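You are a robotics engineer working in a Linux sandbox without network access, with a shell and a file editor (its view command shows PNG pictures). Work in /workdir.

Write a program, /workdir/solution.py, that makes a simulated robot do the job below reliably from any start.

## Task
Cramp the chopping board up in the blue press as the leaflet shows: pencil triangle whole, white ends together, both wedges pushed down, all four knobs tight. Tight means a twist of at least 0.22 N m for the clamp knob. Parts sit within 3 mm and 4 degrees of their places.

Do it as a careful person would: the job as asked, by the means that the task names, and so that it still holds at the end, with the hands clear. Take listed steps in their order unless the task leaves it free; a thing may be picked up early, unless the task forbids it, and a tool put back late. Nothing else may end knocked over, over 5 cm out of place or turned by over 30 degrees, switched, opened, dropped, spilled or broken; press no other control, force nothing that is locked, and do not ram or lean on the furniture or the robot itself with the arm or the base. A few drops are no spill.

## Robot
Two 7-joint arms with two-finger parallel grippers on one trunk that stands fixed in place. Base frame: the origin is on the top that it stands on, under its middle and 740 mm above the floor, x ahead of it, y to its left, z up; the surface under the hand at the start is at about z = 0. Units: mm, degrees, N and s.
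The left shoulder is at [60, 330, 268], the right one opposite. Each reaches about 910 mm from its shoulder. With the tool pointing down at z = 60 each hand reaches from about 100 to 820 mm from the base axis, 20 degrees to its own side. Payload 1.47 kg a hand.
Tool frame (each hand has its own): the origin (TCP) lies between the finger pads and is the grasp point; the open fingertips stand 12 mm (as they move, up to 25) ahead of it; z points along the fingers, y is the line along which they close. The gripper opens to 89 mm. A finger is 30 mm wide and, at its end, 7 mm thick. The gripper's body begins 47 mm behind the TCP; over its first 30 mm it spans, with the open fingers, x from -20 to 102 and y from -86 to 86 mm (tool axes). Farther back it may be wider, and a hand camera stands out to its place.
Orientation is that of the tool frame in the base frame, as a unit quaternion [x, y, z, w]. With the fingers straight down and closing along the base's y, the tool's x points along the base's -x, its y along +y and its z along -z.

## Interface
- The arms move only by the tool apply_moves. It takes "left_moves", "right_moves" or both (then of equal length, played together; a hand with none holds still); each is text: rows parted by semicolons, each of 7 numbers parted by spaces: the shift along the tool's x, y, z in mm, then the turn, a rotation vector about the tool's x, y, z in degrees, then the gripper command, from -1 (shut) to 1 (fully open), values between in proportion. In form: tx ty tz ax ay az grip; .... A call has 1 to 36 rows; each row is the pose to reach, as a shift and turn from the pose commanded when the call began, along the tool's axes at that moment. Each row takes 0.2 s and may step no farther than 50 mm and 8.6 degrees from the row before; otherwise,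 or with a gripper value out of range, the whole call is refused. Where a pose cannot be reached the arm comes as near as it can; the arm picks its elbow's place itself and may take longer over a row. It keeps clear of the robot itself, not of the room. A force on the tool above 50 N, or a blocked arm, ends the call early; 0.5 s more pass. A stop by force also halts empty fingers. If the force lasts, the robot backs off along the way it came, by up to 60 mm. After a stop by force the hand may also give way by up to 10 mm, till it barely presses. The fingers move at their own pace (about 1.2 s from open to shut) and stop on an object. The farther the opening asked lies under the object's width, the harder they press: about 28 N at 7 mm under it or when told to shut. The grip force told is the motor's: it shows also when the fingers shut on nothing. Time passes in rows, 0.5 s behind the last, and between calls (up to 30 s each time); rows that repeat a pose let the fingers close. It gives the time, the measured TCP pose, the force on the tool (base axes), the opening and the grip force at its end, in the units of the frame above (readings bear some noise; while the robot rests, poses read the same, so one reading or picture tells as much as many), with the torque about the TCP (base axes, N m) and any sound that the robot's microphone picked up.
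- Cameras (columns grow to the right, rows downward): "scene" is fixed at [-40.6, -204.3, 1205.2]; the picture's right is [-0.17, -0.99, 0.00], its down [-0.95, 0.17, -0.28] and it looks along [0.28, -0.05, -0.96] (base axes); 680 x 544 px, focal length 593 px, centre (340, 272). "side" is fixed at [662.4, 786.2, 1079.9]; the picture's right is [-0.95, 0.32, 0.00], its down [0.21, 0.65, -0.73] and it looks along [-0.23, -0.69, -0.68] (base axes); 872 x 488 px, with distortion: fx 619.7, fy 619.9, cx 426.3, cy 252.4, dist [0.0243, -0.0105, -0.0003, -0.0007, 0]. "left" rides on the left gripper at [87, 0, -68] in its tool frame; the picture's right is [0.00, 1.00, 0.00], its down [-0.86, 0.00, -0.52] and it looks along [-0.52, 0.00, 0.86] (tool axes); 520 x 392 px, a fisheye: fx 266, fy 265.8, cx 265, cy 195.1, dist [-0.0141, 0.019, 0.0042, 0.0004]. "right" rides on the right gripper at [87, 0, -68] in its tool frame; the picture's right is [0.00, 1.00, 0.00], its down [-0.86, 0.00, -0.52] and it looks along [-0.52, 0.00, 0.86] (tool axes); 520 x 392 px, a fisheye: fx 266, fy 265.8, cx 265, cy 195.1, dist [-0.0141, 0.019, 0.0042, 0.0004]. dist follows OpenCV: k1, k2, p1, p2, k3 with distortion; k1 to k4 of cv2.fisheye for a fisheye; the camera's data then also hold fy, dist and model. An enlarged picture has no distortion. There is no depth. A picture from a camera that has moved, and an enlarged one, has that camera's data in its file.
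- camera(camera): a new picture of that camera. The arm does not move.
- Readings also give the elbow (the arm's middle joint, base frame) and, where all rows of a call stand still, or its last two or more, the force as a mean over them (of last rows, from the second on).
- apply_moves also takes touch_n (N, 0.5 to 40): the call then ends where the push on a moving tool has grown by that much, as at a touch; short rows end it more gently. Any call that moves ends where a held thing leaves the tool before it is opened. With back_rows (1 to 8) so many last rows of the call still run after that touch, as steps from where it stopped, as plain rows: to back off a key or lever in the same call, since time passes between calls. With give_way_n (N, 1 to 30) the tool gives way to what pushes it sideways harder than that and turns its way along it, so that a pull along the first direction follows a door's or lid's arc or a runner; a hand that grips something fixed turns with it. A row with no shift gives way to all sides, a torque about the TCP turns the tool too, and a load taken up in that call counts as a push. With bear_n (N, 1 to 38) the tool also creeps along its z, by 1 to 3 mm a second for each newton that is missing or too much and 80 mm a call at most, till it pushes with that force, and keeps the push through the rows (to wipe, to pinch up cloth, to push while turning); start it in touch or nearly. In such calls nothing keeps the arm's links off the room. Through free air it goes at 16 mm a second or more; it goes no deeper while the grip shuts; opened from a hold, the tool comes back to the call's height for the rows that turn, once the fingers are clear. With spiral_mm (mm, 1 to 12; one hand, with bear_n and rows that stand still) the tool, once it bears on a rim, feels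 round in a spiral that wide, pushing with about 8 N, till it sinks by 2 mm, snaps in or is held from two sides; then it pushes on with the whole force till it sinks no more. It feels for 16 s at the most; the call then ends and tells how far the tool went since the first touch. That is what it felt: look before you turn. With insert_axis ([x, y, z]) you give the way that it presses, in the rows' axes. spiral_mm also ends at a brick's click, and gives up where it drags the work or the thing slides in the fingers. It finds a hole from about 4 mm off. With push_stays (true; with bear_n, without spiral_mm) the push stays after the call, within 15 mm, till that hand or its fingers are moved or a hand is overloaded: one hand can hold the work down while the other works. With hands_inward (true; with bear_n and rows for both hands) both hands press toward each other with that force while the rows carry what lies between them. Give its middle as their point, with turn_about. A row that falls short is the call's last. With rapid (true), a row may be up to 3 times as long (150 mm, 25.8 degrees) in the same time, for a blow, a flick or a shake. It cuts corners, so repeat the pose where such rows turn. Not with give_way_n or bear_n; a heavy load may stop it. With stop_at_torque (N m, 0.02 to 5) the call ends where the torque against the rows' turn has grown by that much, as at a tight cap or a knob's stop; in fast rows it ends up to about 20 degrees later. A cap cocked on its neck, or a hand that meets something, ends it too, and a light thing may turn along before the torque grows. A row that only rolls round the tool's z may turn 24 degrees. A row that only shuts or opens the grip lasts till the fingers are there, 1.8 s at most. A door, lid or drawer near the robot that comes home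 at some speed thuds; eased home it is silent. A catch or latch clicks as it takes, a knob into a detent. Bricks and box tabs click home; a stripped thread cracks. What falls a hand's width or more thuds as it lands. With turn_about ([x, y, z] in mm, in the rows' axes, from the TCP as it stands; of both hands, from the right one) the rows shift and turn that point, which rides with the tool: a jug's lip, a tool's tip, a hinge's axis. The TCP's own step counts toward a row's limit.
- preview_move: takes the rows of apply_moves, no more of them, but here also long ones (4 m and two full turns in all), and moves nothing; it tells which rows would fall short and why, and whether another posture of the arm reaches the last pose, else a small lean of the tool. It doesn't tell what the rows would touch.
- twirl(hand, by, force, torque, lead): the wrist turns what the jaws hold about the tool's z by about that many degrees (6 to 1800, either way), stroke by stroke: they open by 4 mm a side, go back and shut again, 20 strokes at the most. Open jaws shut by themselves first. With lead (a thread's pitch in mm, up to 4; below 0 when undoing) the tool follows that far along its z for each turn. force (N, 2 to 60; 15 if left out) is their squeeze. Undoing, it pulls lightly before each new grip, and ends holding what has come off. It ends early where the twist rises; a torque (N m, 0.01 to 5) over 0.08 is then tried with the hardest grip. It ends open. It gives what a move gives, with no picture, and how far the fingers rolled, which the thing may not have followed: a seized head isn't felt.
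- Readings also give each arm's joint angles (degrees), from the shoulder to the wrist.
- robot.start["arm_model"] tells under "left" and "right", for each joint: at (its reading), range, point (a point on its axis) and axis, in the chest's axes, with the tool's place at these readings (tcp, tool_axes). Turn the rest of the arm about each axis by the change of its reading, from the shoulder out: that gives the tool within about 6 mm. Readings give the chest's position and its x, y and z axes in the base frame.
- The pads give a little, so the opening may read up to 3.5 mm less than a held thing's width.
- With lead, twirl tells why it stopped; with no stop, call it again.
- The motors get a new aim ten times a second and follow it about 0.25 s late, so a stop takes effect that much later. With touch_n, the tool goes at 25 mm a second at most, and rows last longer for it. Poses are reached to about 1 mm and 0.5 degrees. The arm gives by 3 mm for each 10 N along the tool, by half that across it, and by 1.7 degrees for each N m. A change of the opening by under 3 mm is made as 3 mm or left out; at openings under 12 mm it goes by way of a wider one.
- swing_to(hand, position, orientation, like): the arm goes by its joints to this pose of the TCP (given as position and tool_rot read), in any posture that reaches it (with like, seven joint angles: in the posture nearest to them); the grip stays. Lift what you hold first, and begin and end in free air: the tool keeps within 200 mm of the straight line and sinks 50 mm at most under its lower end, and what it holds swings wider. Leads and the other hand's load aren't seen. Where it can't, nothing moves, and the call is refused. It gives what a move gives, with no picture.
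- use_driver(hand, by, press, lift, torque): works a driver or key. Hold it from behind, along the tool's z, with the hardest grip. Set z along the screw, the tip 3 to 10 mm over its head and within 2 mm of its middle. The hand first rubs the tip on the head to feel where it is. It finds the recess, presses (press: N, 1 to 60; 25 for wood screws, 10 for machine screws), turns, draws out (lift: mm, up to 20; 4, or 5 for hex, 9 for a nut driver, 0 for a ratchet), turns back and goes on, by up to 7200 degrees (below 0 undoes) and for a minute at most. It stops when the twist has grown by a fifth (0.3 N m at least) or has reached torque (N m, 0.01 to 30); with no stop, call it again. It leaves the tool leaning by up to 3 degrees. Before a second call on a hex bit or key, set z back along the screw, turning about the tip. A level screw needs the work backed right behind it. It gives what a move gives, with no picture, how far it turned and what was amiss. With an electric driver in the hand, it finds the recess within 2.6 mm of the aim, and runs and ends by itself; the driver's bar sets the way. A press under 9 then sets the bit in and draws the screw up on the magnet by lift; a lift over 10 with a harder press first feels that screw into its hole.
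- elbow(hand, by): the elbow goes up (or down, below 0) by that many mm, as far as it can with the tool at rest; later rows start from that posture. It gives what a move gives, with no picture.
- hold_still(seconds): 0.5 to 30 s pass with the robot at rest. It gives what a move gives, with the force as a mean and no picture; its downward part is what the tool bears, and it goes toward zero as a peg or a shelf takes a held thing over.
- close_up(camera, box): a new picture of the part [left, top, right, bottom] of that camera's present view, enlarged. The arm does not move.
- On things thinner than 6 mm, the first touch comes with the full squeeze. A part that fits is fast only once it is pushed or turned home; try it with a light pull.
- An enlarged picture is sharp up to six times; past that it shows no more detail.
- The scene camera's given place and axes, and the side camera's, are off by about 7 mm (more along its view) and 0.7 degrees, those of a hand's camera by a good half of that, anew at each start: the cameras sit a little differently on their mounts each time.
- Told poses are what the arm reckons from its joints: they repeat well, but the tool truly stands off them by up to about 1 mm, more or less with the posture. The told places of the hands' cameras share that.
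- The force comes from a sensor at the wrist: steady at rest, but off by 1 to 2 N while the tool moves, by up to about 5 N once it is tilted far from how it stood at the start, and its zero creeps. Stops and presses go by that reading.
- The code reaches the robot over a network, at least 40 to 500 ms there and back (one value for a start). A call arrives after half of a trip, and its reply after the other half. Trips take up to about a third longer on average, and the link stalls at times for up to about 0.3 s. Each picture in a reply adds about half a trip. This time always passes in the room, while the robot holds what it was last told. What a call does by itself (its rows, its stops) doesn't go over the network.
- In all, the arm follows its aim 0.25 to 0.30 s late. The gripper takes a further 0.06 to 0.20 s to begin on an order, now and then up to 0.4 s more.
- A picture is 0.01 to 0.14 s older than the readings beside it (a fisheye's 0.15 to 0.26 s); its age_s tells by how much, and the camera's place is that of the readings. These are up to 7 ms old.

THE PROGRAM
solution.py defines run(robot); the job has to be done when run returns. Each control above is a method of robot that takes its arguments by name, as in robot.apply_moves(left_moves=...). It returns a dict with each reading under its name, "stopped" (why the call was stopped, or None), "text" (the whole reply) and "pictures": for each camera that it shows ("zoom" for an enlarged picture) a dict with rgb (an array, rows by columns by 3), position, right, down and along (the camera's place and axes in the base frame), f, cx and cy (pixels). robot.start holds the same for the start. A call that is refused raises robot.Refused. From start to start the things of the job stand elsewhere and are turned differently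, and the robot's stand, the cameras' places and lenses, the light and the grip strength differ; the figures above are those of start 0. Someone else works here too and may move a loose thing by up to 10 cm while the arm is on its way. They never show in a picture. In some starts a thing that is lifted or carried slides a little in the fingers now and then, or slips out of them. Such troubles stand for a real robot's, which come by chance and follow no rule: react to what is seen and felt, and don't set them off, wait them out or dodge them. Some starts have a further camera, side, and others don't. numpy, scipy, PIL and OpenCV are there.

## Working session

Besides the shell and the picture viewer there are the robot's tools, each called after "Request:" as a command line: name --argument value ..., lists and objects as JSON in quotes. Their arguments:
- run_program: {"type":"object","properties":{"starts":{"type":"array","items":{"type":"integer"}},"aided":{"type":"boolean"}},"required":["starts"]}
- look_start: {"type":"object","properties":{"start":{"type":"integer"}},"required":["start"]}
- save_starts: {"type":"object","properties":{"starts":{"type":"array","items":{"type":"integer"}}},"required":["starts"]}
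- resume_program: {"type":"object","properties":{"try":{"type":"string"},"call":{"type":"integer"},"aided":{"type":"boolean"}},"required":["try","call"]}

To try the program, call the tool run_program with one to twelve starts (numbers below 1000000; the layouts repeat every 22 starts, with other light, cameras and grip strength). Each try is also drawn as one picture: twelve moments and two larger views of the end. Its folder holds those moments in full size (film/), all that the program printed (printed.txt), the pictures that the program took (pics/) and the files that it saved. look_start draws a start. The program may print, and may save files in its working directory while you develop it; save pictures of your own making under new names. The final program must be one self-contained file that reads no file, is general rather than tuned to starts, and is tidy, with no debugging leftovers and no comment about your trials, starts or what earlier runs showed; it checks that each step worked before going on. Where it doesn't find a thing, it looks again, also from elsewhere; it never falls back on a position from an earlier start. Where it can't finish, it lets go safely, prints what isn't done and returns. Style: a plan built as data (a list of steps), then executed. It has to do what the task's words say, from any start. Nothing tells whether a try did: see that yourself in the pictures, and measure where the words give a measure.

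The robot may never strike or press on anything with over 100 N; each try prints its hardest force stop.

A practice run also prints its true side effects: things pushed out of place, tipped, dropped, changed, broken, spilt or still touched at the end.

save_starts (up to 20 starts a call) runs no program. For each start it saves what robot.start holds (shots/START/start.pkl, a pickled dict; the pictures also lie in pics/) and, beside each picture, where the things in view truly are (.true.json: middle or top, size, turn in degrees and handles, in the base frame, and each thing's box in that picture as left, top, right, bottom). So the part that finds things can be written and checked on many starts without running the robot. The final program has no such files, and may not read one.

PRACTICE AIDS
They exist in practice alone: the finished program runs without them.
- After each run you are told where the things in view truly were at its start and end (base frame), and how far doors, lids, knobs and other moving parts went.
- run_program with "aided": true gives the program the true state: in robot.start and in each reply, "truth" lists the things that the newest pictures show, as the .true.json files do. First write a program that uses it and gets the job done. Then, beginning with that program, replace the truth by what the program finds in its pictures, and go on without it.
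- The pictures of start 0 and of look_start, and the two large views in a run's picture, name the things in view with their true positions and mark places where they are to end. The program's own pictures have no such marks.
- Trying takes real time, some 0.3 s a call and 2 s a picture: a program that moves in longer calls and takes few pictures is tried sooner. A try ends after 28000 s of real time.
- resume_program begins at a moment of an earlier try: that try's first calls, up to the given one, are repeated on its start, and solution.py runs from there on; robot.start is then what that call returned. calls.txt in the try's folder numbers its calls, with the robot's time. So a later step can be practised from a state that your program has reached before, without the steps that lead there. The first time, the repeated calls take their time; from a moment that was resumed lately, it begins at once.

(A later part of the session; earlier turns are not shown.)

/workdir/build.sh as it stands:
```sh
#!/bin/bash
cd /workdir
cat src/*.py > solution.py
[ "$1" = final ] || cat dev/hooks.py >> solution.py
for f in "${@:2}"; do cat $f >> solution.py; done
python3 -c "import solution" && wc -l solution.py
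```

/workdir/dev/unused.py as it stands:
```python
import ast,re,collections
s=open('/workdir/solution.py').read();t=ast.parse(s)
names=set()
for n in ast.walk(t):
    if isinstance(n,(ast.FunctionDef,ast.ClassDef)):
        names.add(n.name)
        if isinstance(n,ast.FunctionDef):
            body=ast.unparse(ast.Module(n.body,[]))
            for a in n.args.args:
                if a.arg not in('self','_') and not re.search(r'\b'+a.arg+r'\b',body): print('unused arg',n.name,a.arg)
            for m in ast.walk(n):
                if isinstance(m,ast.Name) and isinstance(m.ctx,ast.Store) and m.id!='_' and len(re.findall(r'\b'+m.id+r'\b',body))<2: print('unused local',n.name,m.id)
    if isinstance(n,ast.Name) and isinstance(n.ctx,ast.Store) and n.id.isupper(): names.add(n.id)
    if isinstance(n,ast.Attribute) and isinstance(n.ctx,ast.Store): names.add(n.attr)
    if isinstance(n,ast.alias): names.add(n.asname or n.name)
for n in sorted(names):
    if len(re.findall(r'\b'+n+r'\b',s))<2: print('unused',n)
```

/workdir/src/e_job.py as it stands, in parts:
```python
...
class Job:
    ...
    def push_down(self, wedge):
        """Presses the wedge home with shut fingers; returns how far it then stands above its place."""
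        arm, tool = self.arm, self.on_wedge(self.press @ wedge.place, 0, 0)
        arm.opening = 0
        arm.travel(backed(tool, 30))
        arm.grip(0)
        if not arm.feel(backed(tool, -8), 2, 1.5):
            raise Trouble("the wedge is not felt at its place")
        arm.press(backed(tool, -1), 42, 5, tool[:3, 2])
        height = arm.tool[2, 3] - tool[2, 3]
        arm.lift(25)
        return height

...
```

```bash
cd /workdir; sed -i 's/arm.press(backed(tool, -1), 42, 5, tool\[:3, 2\])/arm.press(backed(tool, -0.4), 42, 5, tool[:3, 2])/' src/e_job.py; grep -n "42, 5" src/e_job.py; cat src/b_see.py
```

```text
515:        arm.press(backed(tool, -0.4), 42, 5, tool[:3, 2])
# ---------------------------------------------------------------- seeing

class Eye:
    """What is known of one hand's camera: how it sits on its mount, and how it shows the bench's colour."""

    def __init__(self):
        self.mount, self.calibrated, self.tint = np.eye(4), False, None

    def learn_tint(self, views):
        grid = np.stack(np.meshgrid(np.arange(120, 700, 8), np.arange(-850, 350, 8), 0), -1).reshape(-1, 3)
        tints = np.concatenate([view.sample(view.tint, grid[view.shows(grid)]) for view in views])
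        self.tint = np.median(tints, axis=0)
        for reach in (0.1, 0.06, 0.04):
            self.tint = tints[norm(tints - self.tint, axis=1) < reach].mean(0)


class View:
    """One picture of a hand's fisheye camera."""

    def __init__(self, picture, eye, tool, opening):
        self.eye, self.tool = eye, tool
        self.rgb = picture["rgb"].astype(np.float32)
        self.focal = np.array([picture["f"], picture.get("fy", picture["f"])])
        self.centre = np.array([picture["cx"], picture["cy"]]) - 0.5
        self.bend = np.r_[np.array(picture["dist"], float)[3::-1], 1.0]
        u, _, v = np.linalg.svd(np.array([picture["right"], picture["down"], picture["along"]], float).T)
        self.told = pose(picture["position"])
        self.told[:3, :3] = u @ v
        self.smooth = cv2.GaussianBlur(self.rgb, (0, 0), 0.6)
        logs = np.log(cv2.GaussianBlur(self.rgb, (0, 0), 1.0) + 4)
        self.light, self.tint = logs.mean(2), logs[..., :2] - logs[..., 1:]
        self.free = self.free_of_hand(opening)
        self.colours = {}

    @property
    def at(self):
        return self.told @ self.eye.mount

    def lens(self, points):
        """The pixels of points that are given in the camera's frame."""
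        x, y, z = np.moveaxis(points, -1, 0)
        off = np.sqrt(x * x + y * y) + 1e-9
        angle = np.minimum(np.arctan2(off, z), 1.5)
        scale = angle * np.polyval(self.bend.astype(x.dtype), angle * angle) / off
        return np.stack([way * scale * float(focal) + float(centre)
                         for way, focal, centre in zip((x, y), self.focal, self.centre)], -1)

    def pixels(self, points):
        return self.lens(moved(inv(self.at), points))

    def free_of_hand(self, opening):
        rows, columns = self.light.shape
        y, x = np.mgrid[:rows, :columns]
        free = (np.hypot(x - self.centre[0], y - self.centre[1]) < 1.08 * self.focal[0]) & (y < 0.885 * rows)
        free &= (x > 2) & (x < columns - 3) & (y > 2)
        hand = np.zeros((rows, columns), np.uint8)
        for prism in gripper(opening).fingers.prisms:
            hull = cv2.convexHull(np.int32(self.pixels(moved(self.tool, prism.reshape(-1, 3)))))
            cv2.fillConvexPoly(hand, hull, 1)
        hand[int(0.83 * rows):, :columns // 2 - 40] = hand[int(0.83 * rows):, columns // 2 + 40:] = 1
        margin = 9 if self.eye.calibrated else 29
        return np.float32(free & (cv2.dilate(hand, np.ones((margin, margin), np.uint8)) == 0))

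    @staticmethod
    def read(image, pixels):
        """The image's values at any array of pixels."""
        spots = np.float32(pixels).reshape(-1, 2)
        padded = np.vstack([spots, np.zeros((1000 - len(spots) % 1000, 2), np.float32)]).reshape(-1, 1000, 2)
        values = cv2.remap(image, padded, None, cv2.INTER_LINEAR)
        return values.reshape(-1, *image.shape[2:])[:len(spots)].reshape(pixels.shape[:-1] + image.shape[2:])

    def sample(self, image, points):
        return self.read(image, self.pixels(points))

    def shows(self, points):
        return self.sample(self.free, points) > 0.99

    def cover(self, shape, at):
        """The mask of the pixels that a part covers."""
        mask = np.zeros(self.light.shape, np.uint8)
        slices = [shape.skin[np.abs(shape.skin[:, 0] - x) < 30] for x in np.arange(-180, 181, 45)]
        for piece in shape.prisms if len(shape.prisms) > 1 else slices:
            if piece.size:
                pixels = np.int32(self.pixels(moved(at, piece.reshape(-1, 3))) + 0.5)
                cv2.fillConvexPoly(mask, cv2.convexHull(pixels), 1)
        return mask

    def colour(self, kind):
        """For each pixel, from 0 to 1, how much it looks like that kind of thing."""
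        if not self.colours:
            red, yellow = np.moveaxis(self.tint - self.eye.tint.astype(np.float32), 2, 0)
            bench = np.float32((np.hypot(red, yellow) < 0.07) & (self.free > 0))
            weight = bench
            for _ in range(3):
                total, count = (cv2.resize(cv2.GaussianBlur(cv2.resize(image, None, fx=0.125, fy=0.125,
                                                                       interpolation=cv2.INTER_AREA), (0, 0), 5),
                                           self.light.shape[::-1]) for image in (self.light * weight, weight))
                usual = np.percentile(self.light[bench > 0] if bench.any() else self.light, 40)
                light = self.light - (total + 0.01 * usual) / (count + 0.01)
                weight = np.float32(bench * (np.abs(light + 0.1) < 0.25))
            grey = ramp(np.hypot(red + 0.25, yellow + 0.18), 0.14, 0.07)
            brass = ramp(yellow - np.abs(red), 0.25, 0.4)
            self.colours = {
                "press": ramp(-red, 0.22, 0.33) * ramp(-yellow, 0.08, 0.2) * (1 - 0.7 * grey),
                "leaflet": ramp(np.hypot(red + 0.23, yellow + 0.1), 0.2, 0.13) * ramp(light, 0.15, 0.35),
                "rack": ramp(light, -0.15, -0.45),
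                "strip": ramp(-red, 0.22, 0.4) * ramp(yellow, -0.12, 0.0),
                "wedge": ramp(red, 0.25, 0.42),
                "bar": ramp(red + 0.6 * yellow, 0.06, 0.14) * ramp(red, 0.36, 0.26) * ramp(red, 0, 0.06)
                       * ramp(light, 0.35, 0.2),
                "knob": np.maximum(grey * ramp(light, 0.3, 0.1), brass),
                "stave": ramp(light, 0.15, 0.33) * ramp(np.abs(red + 0.05), 0.33, 0.26),
            }
        return np.float32(self.colours[kind])


def outline(shape, view, at, blockers):
    """Short pieces of the shape's edges that the view shows.

    Returns their middles and directions in the shape's frame, their weights, which side should be
    the brighter one, and the share of the outline that lies in the picture.
    """
    to_camera = inv(view.at) @ at
    eye = inv(to_camera)[:3, 3]
    first, last, normal_a, normal_b = shape.edges.transpose(1, 0, 2)
    sight = unit(eye - (first + last) / 2)
    facing_a, facing_b = (normal_a * sight).sum(1), (normal_b * sight).sum(1)
    crease = (facing_a > 0) & (facing_b > 0) & ((normal_a * normal_b).sum(1) < 0.6)
    used = np.flatnonzero(crease | ((facing_a > 0) != (facing_b > 0)))
    lengths = norm(view.lens(moved(to_camera, first[used])) - view.lens(moved(to_camera, last[used])), axis=1)
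    counts = np.clip(np.round(lengths / 7), 1, 60).astype(int)
    edge = np.repeat(used, counts)
    share = np.concatenate([(np.arange(count) + 0.5) / count for count in counts])[:, None]
    middles, directions = first[edge] + share * (last - first)[edge], unit(last - first)[edge]
    up_a, up_b = normal_a[edge] @ at[2, :3], normal_b[edge] @ at[2, :3]
    underside = (np.minimum(up_a, up_b) < -0.7) & (moved(at, middles)[:, 2] < BAR_TOP)
    weights = np.where(underside, 0.25, 1.0) * np.repeat(np.minimum(lengths / counts / 7, 1), counts)
    brighter = np.where((up_a > up_b)[:, None], -normal_b[edge], -normal_a[edge])
    brighter *= (crease[edge] & (np.abs(up_a - up_b) > 0.6))[:, None]
    open_to_eye = ~shape.hides(middles, eye)
    points = moved(at, middles)
    shown = open_to_eye & view.shows(points)
    for blocker in blockers:
        to_blocker = inv(blocker.at)
        shown &= ~blocker.shape.hides(moved(to_blocker, points), moved(to_blocker, view.at[:3, 3]))
    seen = weights[shown].sum() / max(weights[open_to_eye].sum(), 1e-6)
    return middles[shown], directions[shown], weights[shown], brighter[shown], seen


def find_edges(view, to_camera, pieces, span):
    """Looks across each piece for the picture's edge; returns its pixel, the way across and its contrast."""
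    middles, directions, _, brighter, _ = pieces
    pixels = view.lens(moved(to_camera, middles))
    along = unit(view.lens(moved(to_camera, middles + 0.3 * directions)) - pixels)
    across = along[:, ::-1] * (1, -1)
    side = np.sign(((view.lens(moved(to_camera, middles + 0.3 * brighter)) - pixels) * across).sum(1))
    steps = np.arange(-2 * span - 1.5, 2 * span + 1.51, 0.5)
    line = pixels[:, None] + steps[:, None] * across[:, None]
    profile = np.mean([view.read(view.smooth, line + k * along[:, None]) for k in (-2, -0.7, 0.7, 2)], axis=0)
    change, steps = profile[:, 3:] - profile[:, :-3], steps[:-3] + 0.75
    contrast = norm(change, axis=2) / (norm(profile, axis=2).mean(1, keepdims=True) + 20)
    contrast *= np.where(side[:, None] * change.sum(2) < 0, 0.3, 1)
    peaks = (contrast[:, 1:-1] >= contrast[:, :-2]) & (contrast[:, 1:-1] >= contrast[:, 2:])
    best = 1 + np.argmax(peaks * contrast[:, 1:-1] * np.exp(-0.5 * (steps[1:-1] / span) ** 2), axis=1)
    before, peak, after = (contrast[np.arange(len(best)), best + k] for k in (-1, 0, 1))
    fine = np.clip(0.25 * (after - before) / (np.abs(2 * peak - before - after) + 1e-9), -0.25, 0.25)
    return pixels + (steps[best] + fine)[:, None] * across, across, peak * peaks.any(1)


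Fit = namedtuple("Fit", "values support seen")


def align(shape, views, placing, spreads, spans, blockers=()):
    """Fits a shape's edges to the views.

    placing(values, view) gives the shape's pose for that view; spreads tell how far each value may be off.
    """
    values, spreads = np.zeros(len(spreads)), np.array(spreads, float)
    support = seen = 0.0
    for span in spans:
        marks = []
        for view in views:
            at = placing(values, view)
            pieces = outline(shape, view, at, blockers)
            seen = max(seen, pieces[4])
            if pieces[2].sum() > 1:
                edges = find_edges(view, inv(view.at) @ at, pieces, span)
                marks.append((view, inv(view.at), pieces[0], pieces[2], *edges))
        if not marks:
            return Fit(values, 0.0, 0.0)

        def misses(trial):
            return np.concatenate([(view.lens(moved(to_camera @ placing(trial, view), middles)) - found) * across
                                   for view, to_camera, middles, _, found, across, _ in marks]).sum(1)
        weights, contrast = (np.concatenate([mark[k] for mark in marks]) for k in (3, 6))
        miss = misses(values)
        slopes = np.array([(misses(values + 0.01 * step) - miss) / 0.01 for step in np.eye(len(values))]).T
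        change, clear = np.zeros(len(values)), weights * contrast ** 2 / (contrast ** 2 + 0.04 ** 2)
        for scale in (span, 0.6 * span, 0.4 * span, 0.3 * span, 0.3 * span):
            trust = clear / (1 + ((miss + slopes @ change) / scale) ** 2)
            change = -np.linalg.solve(slopes.T @ (slopes * trust[:, None]) + np.diag(spreads ** -2),
                                      slopes.T @ (trust * miss) + values / spreads ** 2)
        values = values + change
        agreeing = ramp(np.abs(miss + slopes @ change), 1.6, 0.6) * ramp(contrast, 0.015, 0.05)
        support = np.average(agreeing, weights=weights)
    return Fit(values, support, seen)


def likeness(kind, shape, at, views, blockers=()):
    """From -1 to 1: how much more the shape's place looks like that kind than its surroundings do."""
    scores, weights, top_only = [], [], kind in ("stave", "bar") and abs(at[2, 0]) < 0.7
    points, normals = moved(at, shape.skin), shape.skin_normals @ at[:3, :3].T
    inner = moved(at, shape.skin * (1 - 5 / shape.size))
    for view in views:
        eye = view.at[:3, 3]
        facing = (unit(eye - points) * normals).sum(1).clip(0) * (normals[:, 2] > (0.5 if top_only else -1))
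        weight = facing * view.shows(inner)
        for blocker in blockers:
            weight = weight * ~blocker.shape.hides(moved(inv(blocker.at), points), moved(inv(blocker.at), eye))
        if weight.sum() > 0.25 * facing.sum():
            body = view.cover(shape, at)
            ring = cv2.dilate(body, np.ones((11, 11), np.uint8)) > cv2.dilate(body, np.ones((3, 3), np.uint8))
            colour = view.colour(kind)
            around = np.average(colour[ring], weights=view.free[ring] + 1e-6) if ring.any() else 0
            scores.append(np.average(view.sample(colour, inner), weights=weight) - around)
            weights.append(weight.sum() / norm(eye - at[:3, 3]) ** 2)
    return np.average(scores, weights=weights) if scores else None


CELL = 2.5


def plan_view(kind, views, area, height, blockers=()):
    """The kind's colour as seen from straight above, on a level at that height, and how well each cell is seen."""
    x, y = np.meshgrid(np.arange(*area[0], CELL), np.arange(*area[1], CELL), indexing="ij")
    points = np.stack([x, y, np.full(x.shape, height)], -1)
    total, count = np.zeros(x.shape, np.float32), np.zeros(x.shape, np.float32)
    for view in views:
        eye, pixels = view.at[:3, 3], view.pixels(points)
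        weight = view.read(view.free, pixels) * ((eye[2] - height) / norm(points - eye, axis=-1)) ** 8
        for blocker in blockers:
            weight *= ~blocker.shape.hides(moved(inv(blocker.at), points.reshape(-1, 3)),
                                           moved(inv(blocker.at), eye)).reshape(x.shape)
        total += weight * view.read(view.colour(kind), pixels)
        count += weight
    return total / (count + 0.003)


def spot(image, area, patches, yaws, most, apart):
    """The best places of a pattern in a plan view, as (score, x, y, yaw).

    The pattern is a list of patches (x range, y range, weight); a patch counts with its mean.
    """
    reach = int(max(np.hypot(np.abs(xs).max(), np.abs(ys).max()) for xs, ys, _ in patches) / CELL) + 2
    i, j = np.mgrid[-reach:reach + 1, -reach:reach + 1] * CELL
    scores = []
    for yaw in np.radians(yaws):
        x, y = i * np.cos(yaw) + j * np.sin(yaw), j * np.cos(yaw) - i * np.sin(yaw)
        pattern = np.zeros(x.shape, np.float32)
        for xs, ys, weight in patches:
            inside = np.prod([ramp(v - low, -2, 2) * ramp(high - v, -2, 2)
                              for v, (low, high) in ((x, xs), (y, ys))], axis=0)
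            pattern += weight * inside / inside.sum()
        scores.append(cv2.filter2D(image, -1, pattern, borderType=cv2.BORDER_CONSTANT))
    best, yaw_index = np.max(scores, axis=0), np.argmax(scores, axis=0)
    i, j = np.indices(best.shape) * CELL
    found = []
    for _ in range(most):
        peak = np.unravel_index(best.argmax(), best.shape)
        yaw = yaws[yaw_index[peak]]
        found.append((best[peak], area[0][0] + i[peak], area[1][0] + j[peak], yaw))
        c, s, di, dj = np.cos(np.radians(yaw)), np.sin(np.radians(yaw)), i - i[peak], j - j[peak]
        best = np.where((np.abs(di * c + dj * s) < apart[0]) & (np.abs(dj * c - di * s) < apart[1]), -9, best)
    return found


def rectangle(length, width):
    """The pattern of a rectangle that stands out from what is around it."""
    a, b = length / 2, width / 2
    ends = min(0.25, 0.1 + 0.15 * width / length)
    return [((-a, a), (-b, b), 1.0),
            ((-a, a), (b + 2, b + 10), ends - 0.5), ((-a, a), (-b - 10, -b - 2), ends - 0.5),
            ((a + 2, a + 10), (-b, b), -ends), ((-a - 10, -a - 2), (-b, b), -ends)]


def settle(shape, at, views, spans=(5, 3, 2, 1.5), blockers=(), free=False):
    """Refines a pose by its edges: on its level, or freely. Returns the pose and the fit."""
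    def placing(values, _):
        shift, turn = (values[:3], values[3:]) if free else ((*values[:2], 0), (0, 0, values[2]))
        return pose(at[:3, 3] + shift, turn) @ pose(-at[:3, 3]) @ at
    turn = 300 / max(shape.radius, 20)
    fit = align(shape, views, placing, (10, 10, 10, turn, turn, turn) if free else (10, 10, turn), spans, blockers)
    return placing(fit.values, None), fit


def by_holes(at, views):
    """A lying bar's pose by its dark holes, which show much better than its ends; None if they are not there."""
    x, y = np.meshgrid(np.arange(-40, 40.1, 0.25), np.arange(-20, 20.1, 0.25), indexing="ij")
    holes, expected, in_sight = [], [], False
    for end in (-STUD_Y, STUD_Y):
        points = moved(at, np.stack([x + end, y, np.full(x.shape, BAR.size[2] / 2)], -1))
        middle = points.mean((0, 1))
        view = max(views, key=lambda view: view.shows(middle) / norm(view.at[:3, 3] - middle))
        light, shown = view.sample(view.light, points), view.shows(points)
        light = np.where(shown, light, np.median(light[shown]) if shown.any() else np.float32(0))
        dark = cv2.GaussianBlur(light, (0, 0), 24) - cv2.GaussianBlur(light, (0, 0), 10)
        dark *= (abs(x) < 25) & (abs(y) < 7)
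        in_sight |= view.shows(middle)
        if dark.max() > 0.13:
            holes.append(points[np.unravel_index(dark.argmax(), dark.shape)])
            expected.append(middle)
    if len(holes) == 2 and abs(norm(holes[1] - holes[0]) - 2 * STUD_Y) < 6:
        way = holes[1] - holes[0]
        return flat(*np.mean(holes, axis=0)[:2], at[2, 3], np.degrees(np.arctan2(way[1], way[0])))
    if len(holes) == 1:
        return flat(*(holes[0] - expected[0])) @ at
    return None if in_sight else at


def pencil_match(at, views):
    """How well the marks on a stave's top agree with each stave of the board, as it lies and turned end for end."""
    x, y = np.meshgrid(np.arange(-80, 80.1, 1.5), np.arange(-12, 12.1, 1.5), indexing="ij")
    points = moved(at, np.stack([x, y, np.full(x.shape, 10.0)], -1))
    ends = [moved(at, [(side * along, across, 10) for along in (102, 104, 106) for across in (-8, 0, 8)])
            for side in (-1, 1)]
    total, count, whiteness = np.zeros(x.shape), np.full(x.shape, 1e-20), np.zeros((2, 2))
    for view in (view for view in views if unit(view.at[:3, 3] - at[:3, 3]) @ at[:3, 2] > 0.2):
        weight = norm(view.at[:3, 3] - at[:3, 3]) ** -6
        light, shown = np.float32(np.log(view.sample(view.smooth, points).mean(-1) + 4)), view.shows(points)
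        paper = cv2.blur(cv2.dilate(light * shown, np.ones((9, 9), np.uint8)), (5, 5))
        total += weight * shown * (paper - light).clip(0, 1)
        count += weight * shown
        for k, end in enumerate(ends):
            if view.shows(end).all():
                whiteness[k] += weight * np.array([(view.eye.tint - view.sample(view.tint, end)).sum(-1).mean(), 1])
    shown = count > 1e-19
    dark = (total / count)[shown]
    white = ramp(whiteness[:, 0] / (whiteness[:, 1] + 1e-25), 0.1, 0.3) - 0.5 * (whiteness[:, 1] > 0)
    scores = np.zeros((len(STAVES), 2))
    for (k, place), (way, sign) in itertools.product(enumerate(STAVE_PLACES), enumerate((1, -1))):
        spots, nearest = np.stack([sign * x, sign * y + place], -1)[shown], np.inf
        for a, b in zip(PENCIL_TRIANGLE, np.roll(PENCIL_TRIANGLE, 1, axis=0)):
            share = ((spots - a) @ (b - a) / ((b - a) @ (b - a))).clip(0, 1)
            nearest = np.minimum(nearest, norm(spots - a - share[:, None] * (b - a), axis=1))
        line = np.exp(-0.5 * (nearest / 2.5) ** 2)
        if len(dark) > 50:
            scores[k, way] = unit(dark - dark.mean()) @ unit(line - line.mean()) + 0.2 * sign * (white[0] - white[1])
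    return scores


def calibrate(eye, views, press, blockers=()):
    """Finds how the camera sits on its mount from views of the press; returns the press's pose and the fit."""
    def mount_of(values):
        return pose(values[3:6], values[6:])

    def press_of(values):
        return flat(press[0, 3] + values[0], press[1, 3] + values[1], 0, yaw_of(press) + values[2])

    def placing(values, view):
        return view.at @ inv(view.told @ mount_of(values)) @ press_of(values)
    fit = align(PRESS, views, placing, (10, 10, 2, 4, 4, 6, 0.5, 0.5, 0.5), (7, 5, 4, 3, 2, 1.5, 1.5), blockers)
    eye.mount, eye.calibrated = mount_of(fit.values), True
    return press_of(fit.values), fit
```

```bash
cd /workdir; cat src/b_see2.py; ./build.sh final; grep -n -E "open\(|import |print\(" solution.py; python3 dev/unused.py
```

```text
# ---------------------------------------------------------------- finding a part that has fallen

RESTS = {"stave": [np.eye(4), turned(x=90)], "strip": [np.eye(4), turned(x=90)], "bar": [np.eye(4), turned(x=90)],
         "wedge": [np.eye(4), turned(y=90 - WEDGE_SLOPE), turned(x=90), FLIPPED],
         "knob": [np.eye(4), turned(y=90), turned(y=64), FLIPPED]}


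def relief(things, area):
    """How high the things stand on each cell of the area; their walls are set back a little."""
    x, y = np.meshgrid(np.arange(*area[0], CELL), np.arange(*area[1], CELL), indexing="ij")
    heights = np.zeros(x.shape, np.float32)
    for thing in things:
        near = np.hypot(x - thing.at[0, 3], y - thing.at[1, 3]) < thing.shape.radius
        feet = moved(inv(thing.at), np.stack([x[near], y[near], 0 * x[near]], -1))
        for normals, offsets in thing.shape.planes:
            rate = normals @ thing.at[2, :3]
            share = (offsets - 2 - feet @ normals.T) / np.where(np.abs(rate) < 1e-6, 1e-6, rate)
            top, bottom = share[:, rate > -1e-6].min(1), share[:, rate <= -1e-6].max(1)
            heights[near] = np.maximum(heights[near], np.where(top > bottom, top + 2, 0))
    return heights


class Clues:
    """The edges and colours in a view that the known things do not account for."""

    def __init__(self, view, kind, things):
        self.view, lines, bodies = view, *np.zeros((2, *view.light.shape), np.uint8)
        for thing in things:
            others = [other for other in things if other is not thing]
            middles, directions, *_ = outline(thing.shape, view, thing.at, others)
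            for ends in zip(*(view.pixels(moved(thing.at, middles + k * directions)) for k in (-4, 4))):
                cv2.line(lines, *np.int32(np.round(ends)).tolist(), 1, 3)
            if thing.kind == kind:
                bodies |= view.cover(thing.shape, thing.at)
        self.colour = view.colour(kind) * (1 - 0.5 * np.float32(bodies))
        slopes = [cv2.Sobel(view.smooth, -1, *order, scale=0.2) / (norm(view.smooth, axis=2, keepdims=True) + 20)
                  for order in ((1, 0), (0, 1))]
        across = np.array([norm(slopes[1] * np.cos(angle) - slopes[0] * np.sin(angle), axis=2)
                           for angle in np.arange(8) * np.pi / 8])
        self.edges = np.float32(ramp(across - 1.5 * np.roll(across, 4, axis=0), 0.01, 0.12) * (1 - 0.65 * lines))

    def rate(self, shape, turns, middles, blur):
        """Sums of edge evidence and of colour evidence, each with its weight, for many poses of the shape."""
        view = self.view
        to_camera = np.float32(inv(view.at))
        turns, middles = to_camera[:3, :3] @ turns, middles @ to_camera[:3, :3].T + to_camera[:3, 3]

        def placed(points):
            return np.float32(points) @ turns.transpose(0, 2, 1) + middles[:, None]

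        def cells(pixels):
            columns, rows = np.moveaxis(np.int32(pixels + 0.5), -1, 0)
            return rows.clip(0, view.free.shape[0] - 1), columns.clip(0, view.free.shape[1] - 1)
        spots, directions, normal_a, normal_b, lengths = shape.edge_spots
        eyes = -np.einsum("nij,ni->nj", turns, middles)
        facing_a, facing_b = (eyes @ normal.T > (normal * spots).sum(1) for normal in (normal_a, normal_b))
        crease = facing_a & facing_b & ((normal_a * normal_b).sum(1) < 0.6)
        weights = lengths * ((facing_a != facing_b) + 0.4 * crease)
        pixels = view.lens(placed(spots))
        along = view.lens(placed(spots + directions)) - pixels
        bins = np.int32(np.arctan2(along[..., 1], along[..., 0]) * 8 / np.pi + 8.5) % 8
        width = 2 * int(blur) + 1
        edges = np.array([cv2.GaussianBlur(cv2.dilate(image, np.ones((width, width), np.uint8)), (0, 0), blur)
                          for image in self.edges])
        edge, inner = cells(pixels), cells(view.lens(placed(spots * (1 - 7 / shape.size))))
        shown, free = weights * view.free[edge], view.free[inner]
        return np.array([(shown * edges[(bins, *edge)]).sum(1), np.maximum(shown.sum(1), 0.4 * weights.sum(1)),
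                         (free * self.colour[inner]).sum(1), free.sum(1) + 1])


def hunt(part, views, area, things):
    """Likely poses of a part that may lie anyhow on the bench or on the things, by breeding guesses.

    A guess holds a rest, x, y, yaw and two angles of lean. Returns the best poses, each with whether it leans.
    """
    shape, chance, corner = part.shape, np.random.default_rng(1), np.array(area)[:, 0]
    heights, clues = relief(things, area), [Clues(view, part.kind, things) for view in views]
    rests, body = np.array(RESTS[part.kind])[:, :3, :3], shape.points[::len(shape.points) // 150 + 1]
    body = np.float32(np.vstack([body, shape.corners]))

    def placed(guesses):
        turns = Rotation.from_euler("xyz", guesses[:, [5, 4, 3]], degrees=True).as_matrix()
        turns = turns @ rests[np.int32(guesses[:, 0])]
        points = body @ np.float32(turns).transpose(0, 2, 1)
        cells = np.int32((points[..., :2] + np.float32(guesses[:, None, 1:3] - corner)) / CELL + 0.5)
        ground = heights[cells[..., 0].clip(0, heights.shape[0] - 1), cells[..., 1].clip(0, heights.shape[1] - 1)]
        return np.float32(turns), np.float32(np.c_[guesses[:, 1:3], (ground - points[..., 2]).max(1)])

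    def rated(guesses, blur):
        turns, middles = placed(guesses)
        edge, edge_weight, colour, colour_weight = sum(clue.rate(shape, turns, middles, blur) for clue in clues)
        return edge / edge_weight * (0.15 + colour / colour_weight) * np.where(guesses[:, 4:].any(1), 0.93, 1)

    def fittest(guesses, scores, count):
        guesses = guesses[np.argsort(-scores)]
        niches = np.c_[guesses[:, 0], guesses[:, 1:3] / (0.3 * shape.radius + 10), guesses[:, 3] % 360 / 45,
                       guesses[:, 4:].any(1)]
        return guesses[np.sort(np.unique(np.floor(niches), axis=0, return_index=True)[1])[:count]]
    ground = np.stack([*(np.indices(heights.shape) * CELL + corner[:, None, None]), heights + 18], -1).reshape(-1, 3)
    sights = np.array([clue.view.sample(clue.view.free, ground) for clue in clues])
    colours = sights * [clue.view.sample(clue.colour, ground) for clue in clues]
    odds = (colours.sum(0) / (sights.sum(0) + 0.3)) ** 4 + 1e-4
    count, lean = 12000, np.array([min(25, 900 / shape.radius), 25])
    guesses = np.c_[chance.integers(len(rests), size=count),
                    ground[chance.choice(len(odds), count, p=odds / odds.sum()), :2],
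                    chance.uniform(0, 360, count),
                    chance.normal(0, lean, (count, 2)) * (chance.random((count, 2)) < 0.4)]
    for parents, blur in ((300, 4), (200, 3), (100, 2.5), (60, 2), (40, 1.5), (30, 1), (20, 1), (12, 0.7), (12, 0.7)):
        best = fittest(guesses, rated(guesses, blur), parents)
        young = np.repeat(best, 3000 // parents, axis=0)
        steps = chance.normal(size=young.shape) * (chance.random(young.shape) < 0.6) * blur
        steps *= (0, max(1.5, shape.radius / 15), 1.5, 150 / shape.radius, *(lean / 8))
        headings = Rotation.from_euler("z", young[:, 3:4], degrees=True)
        steps[:, 1:3] = headings.apply(steps[:, [1, 2, 0]])[:, :2]
        young += steps
        young[chance.random(len(young)) < 0.25, 4:] = 0
        changed = chance.random(len(young)) < 0.1
        young[changed, 0] = chance.integers(len(rests), size=changed.sum())
        guesses = np.vstack([best, young])
    best = fittest(guesses, rated(guesses, 0.7), 12)
    return [(np.block([[turn, middle[:, None]], [np.eye(4)[3:]]]), guess[4:].any())
            for guess, turn, middle in zip(best, *placed(best))]


1982 solution.py
9:import itertools
10:from collections import namedtuple
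12:import cv2
13:import numpy as np
14:from numpy.linalg import inv, norm
15:from scipy.spatial.transform import Rotation
28:        print(trouble)
1980:            print("Not done:", "; ".join(step.what for step in PLAN[number:]))
1982:    print("The board is cramped up.")
```

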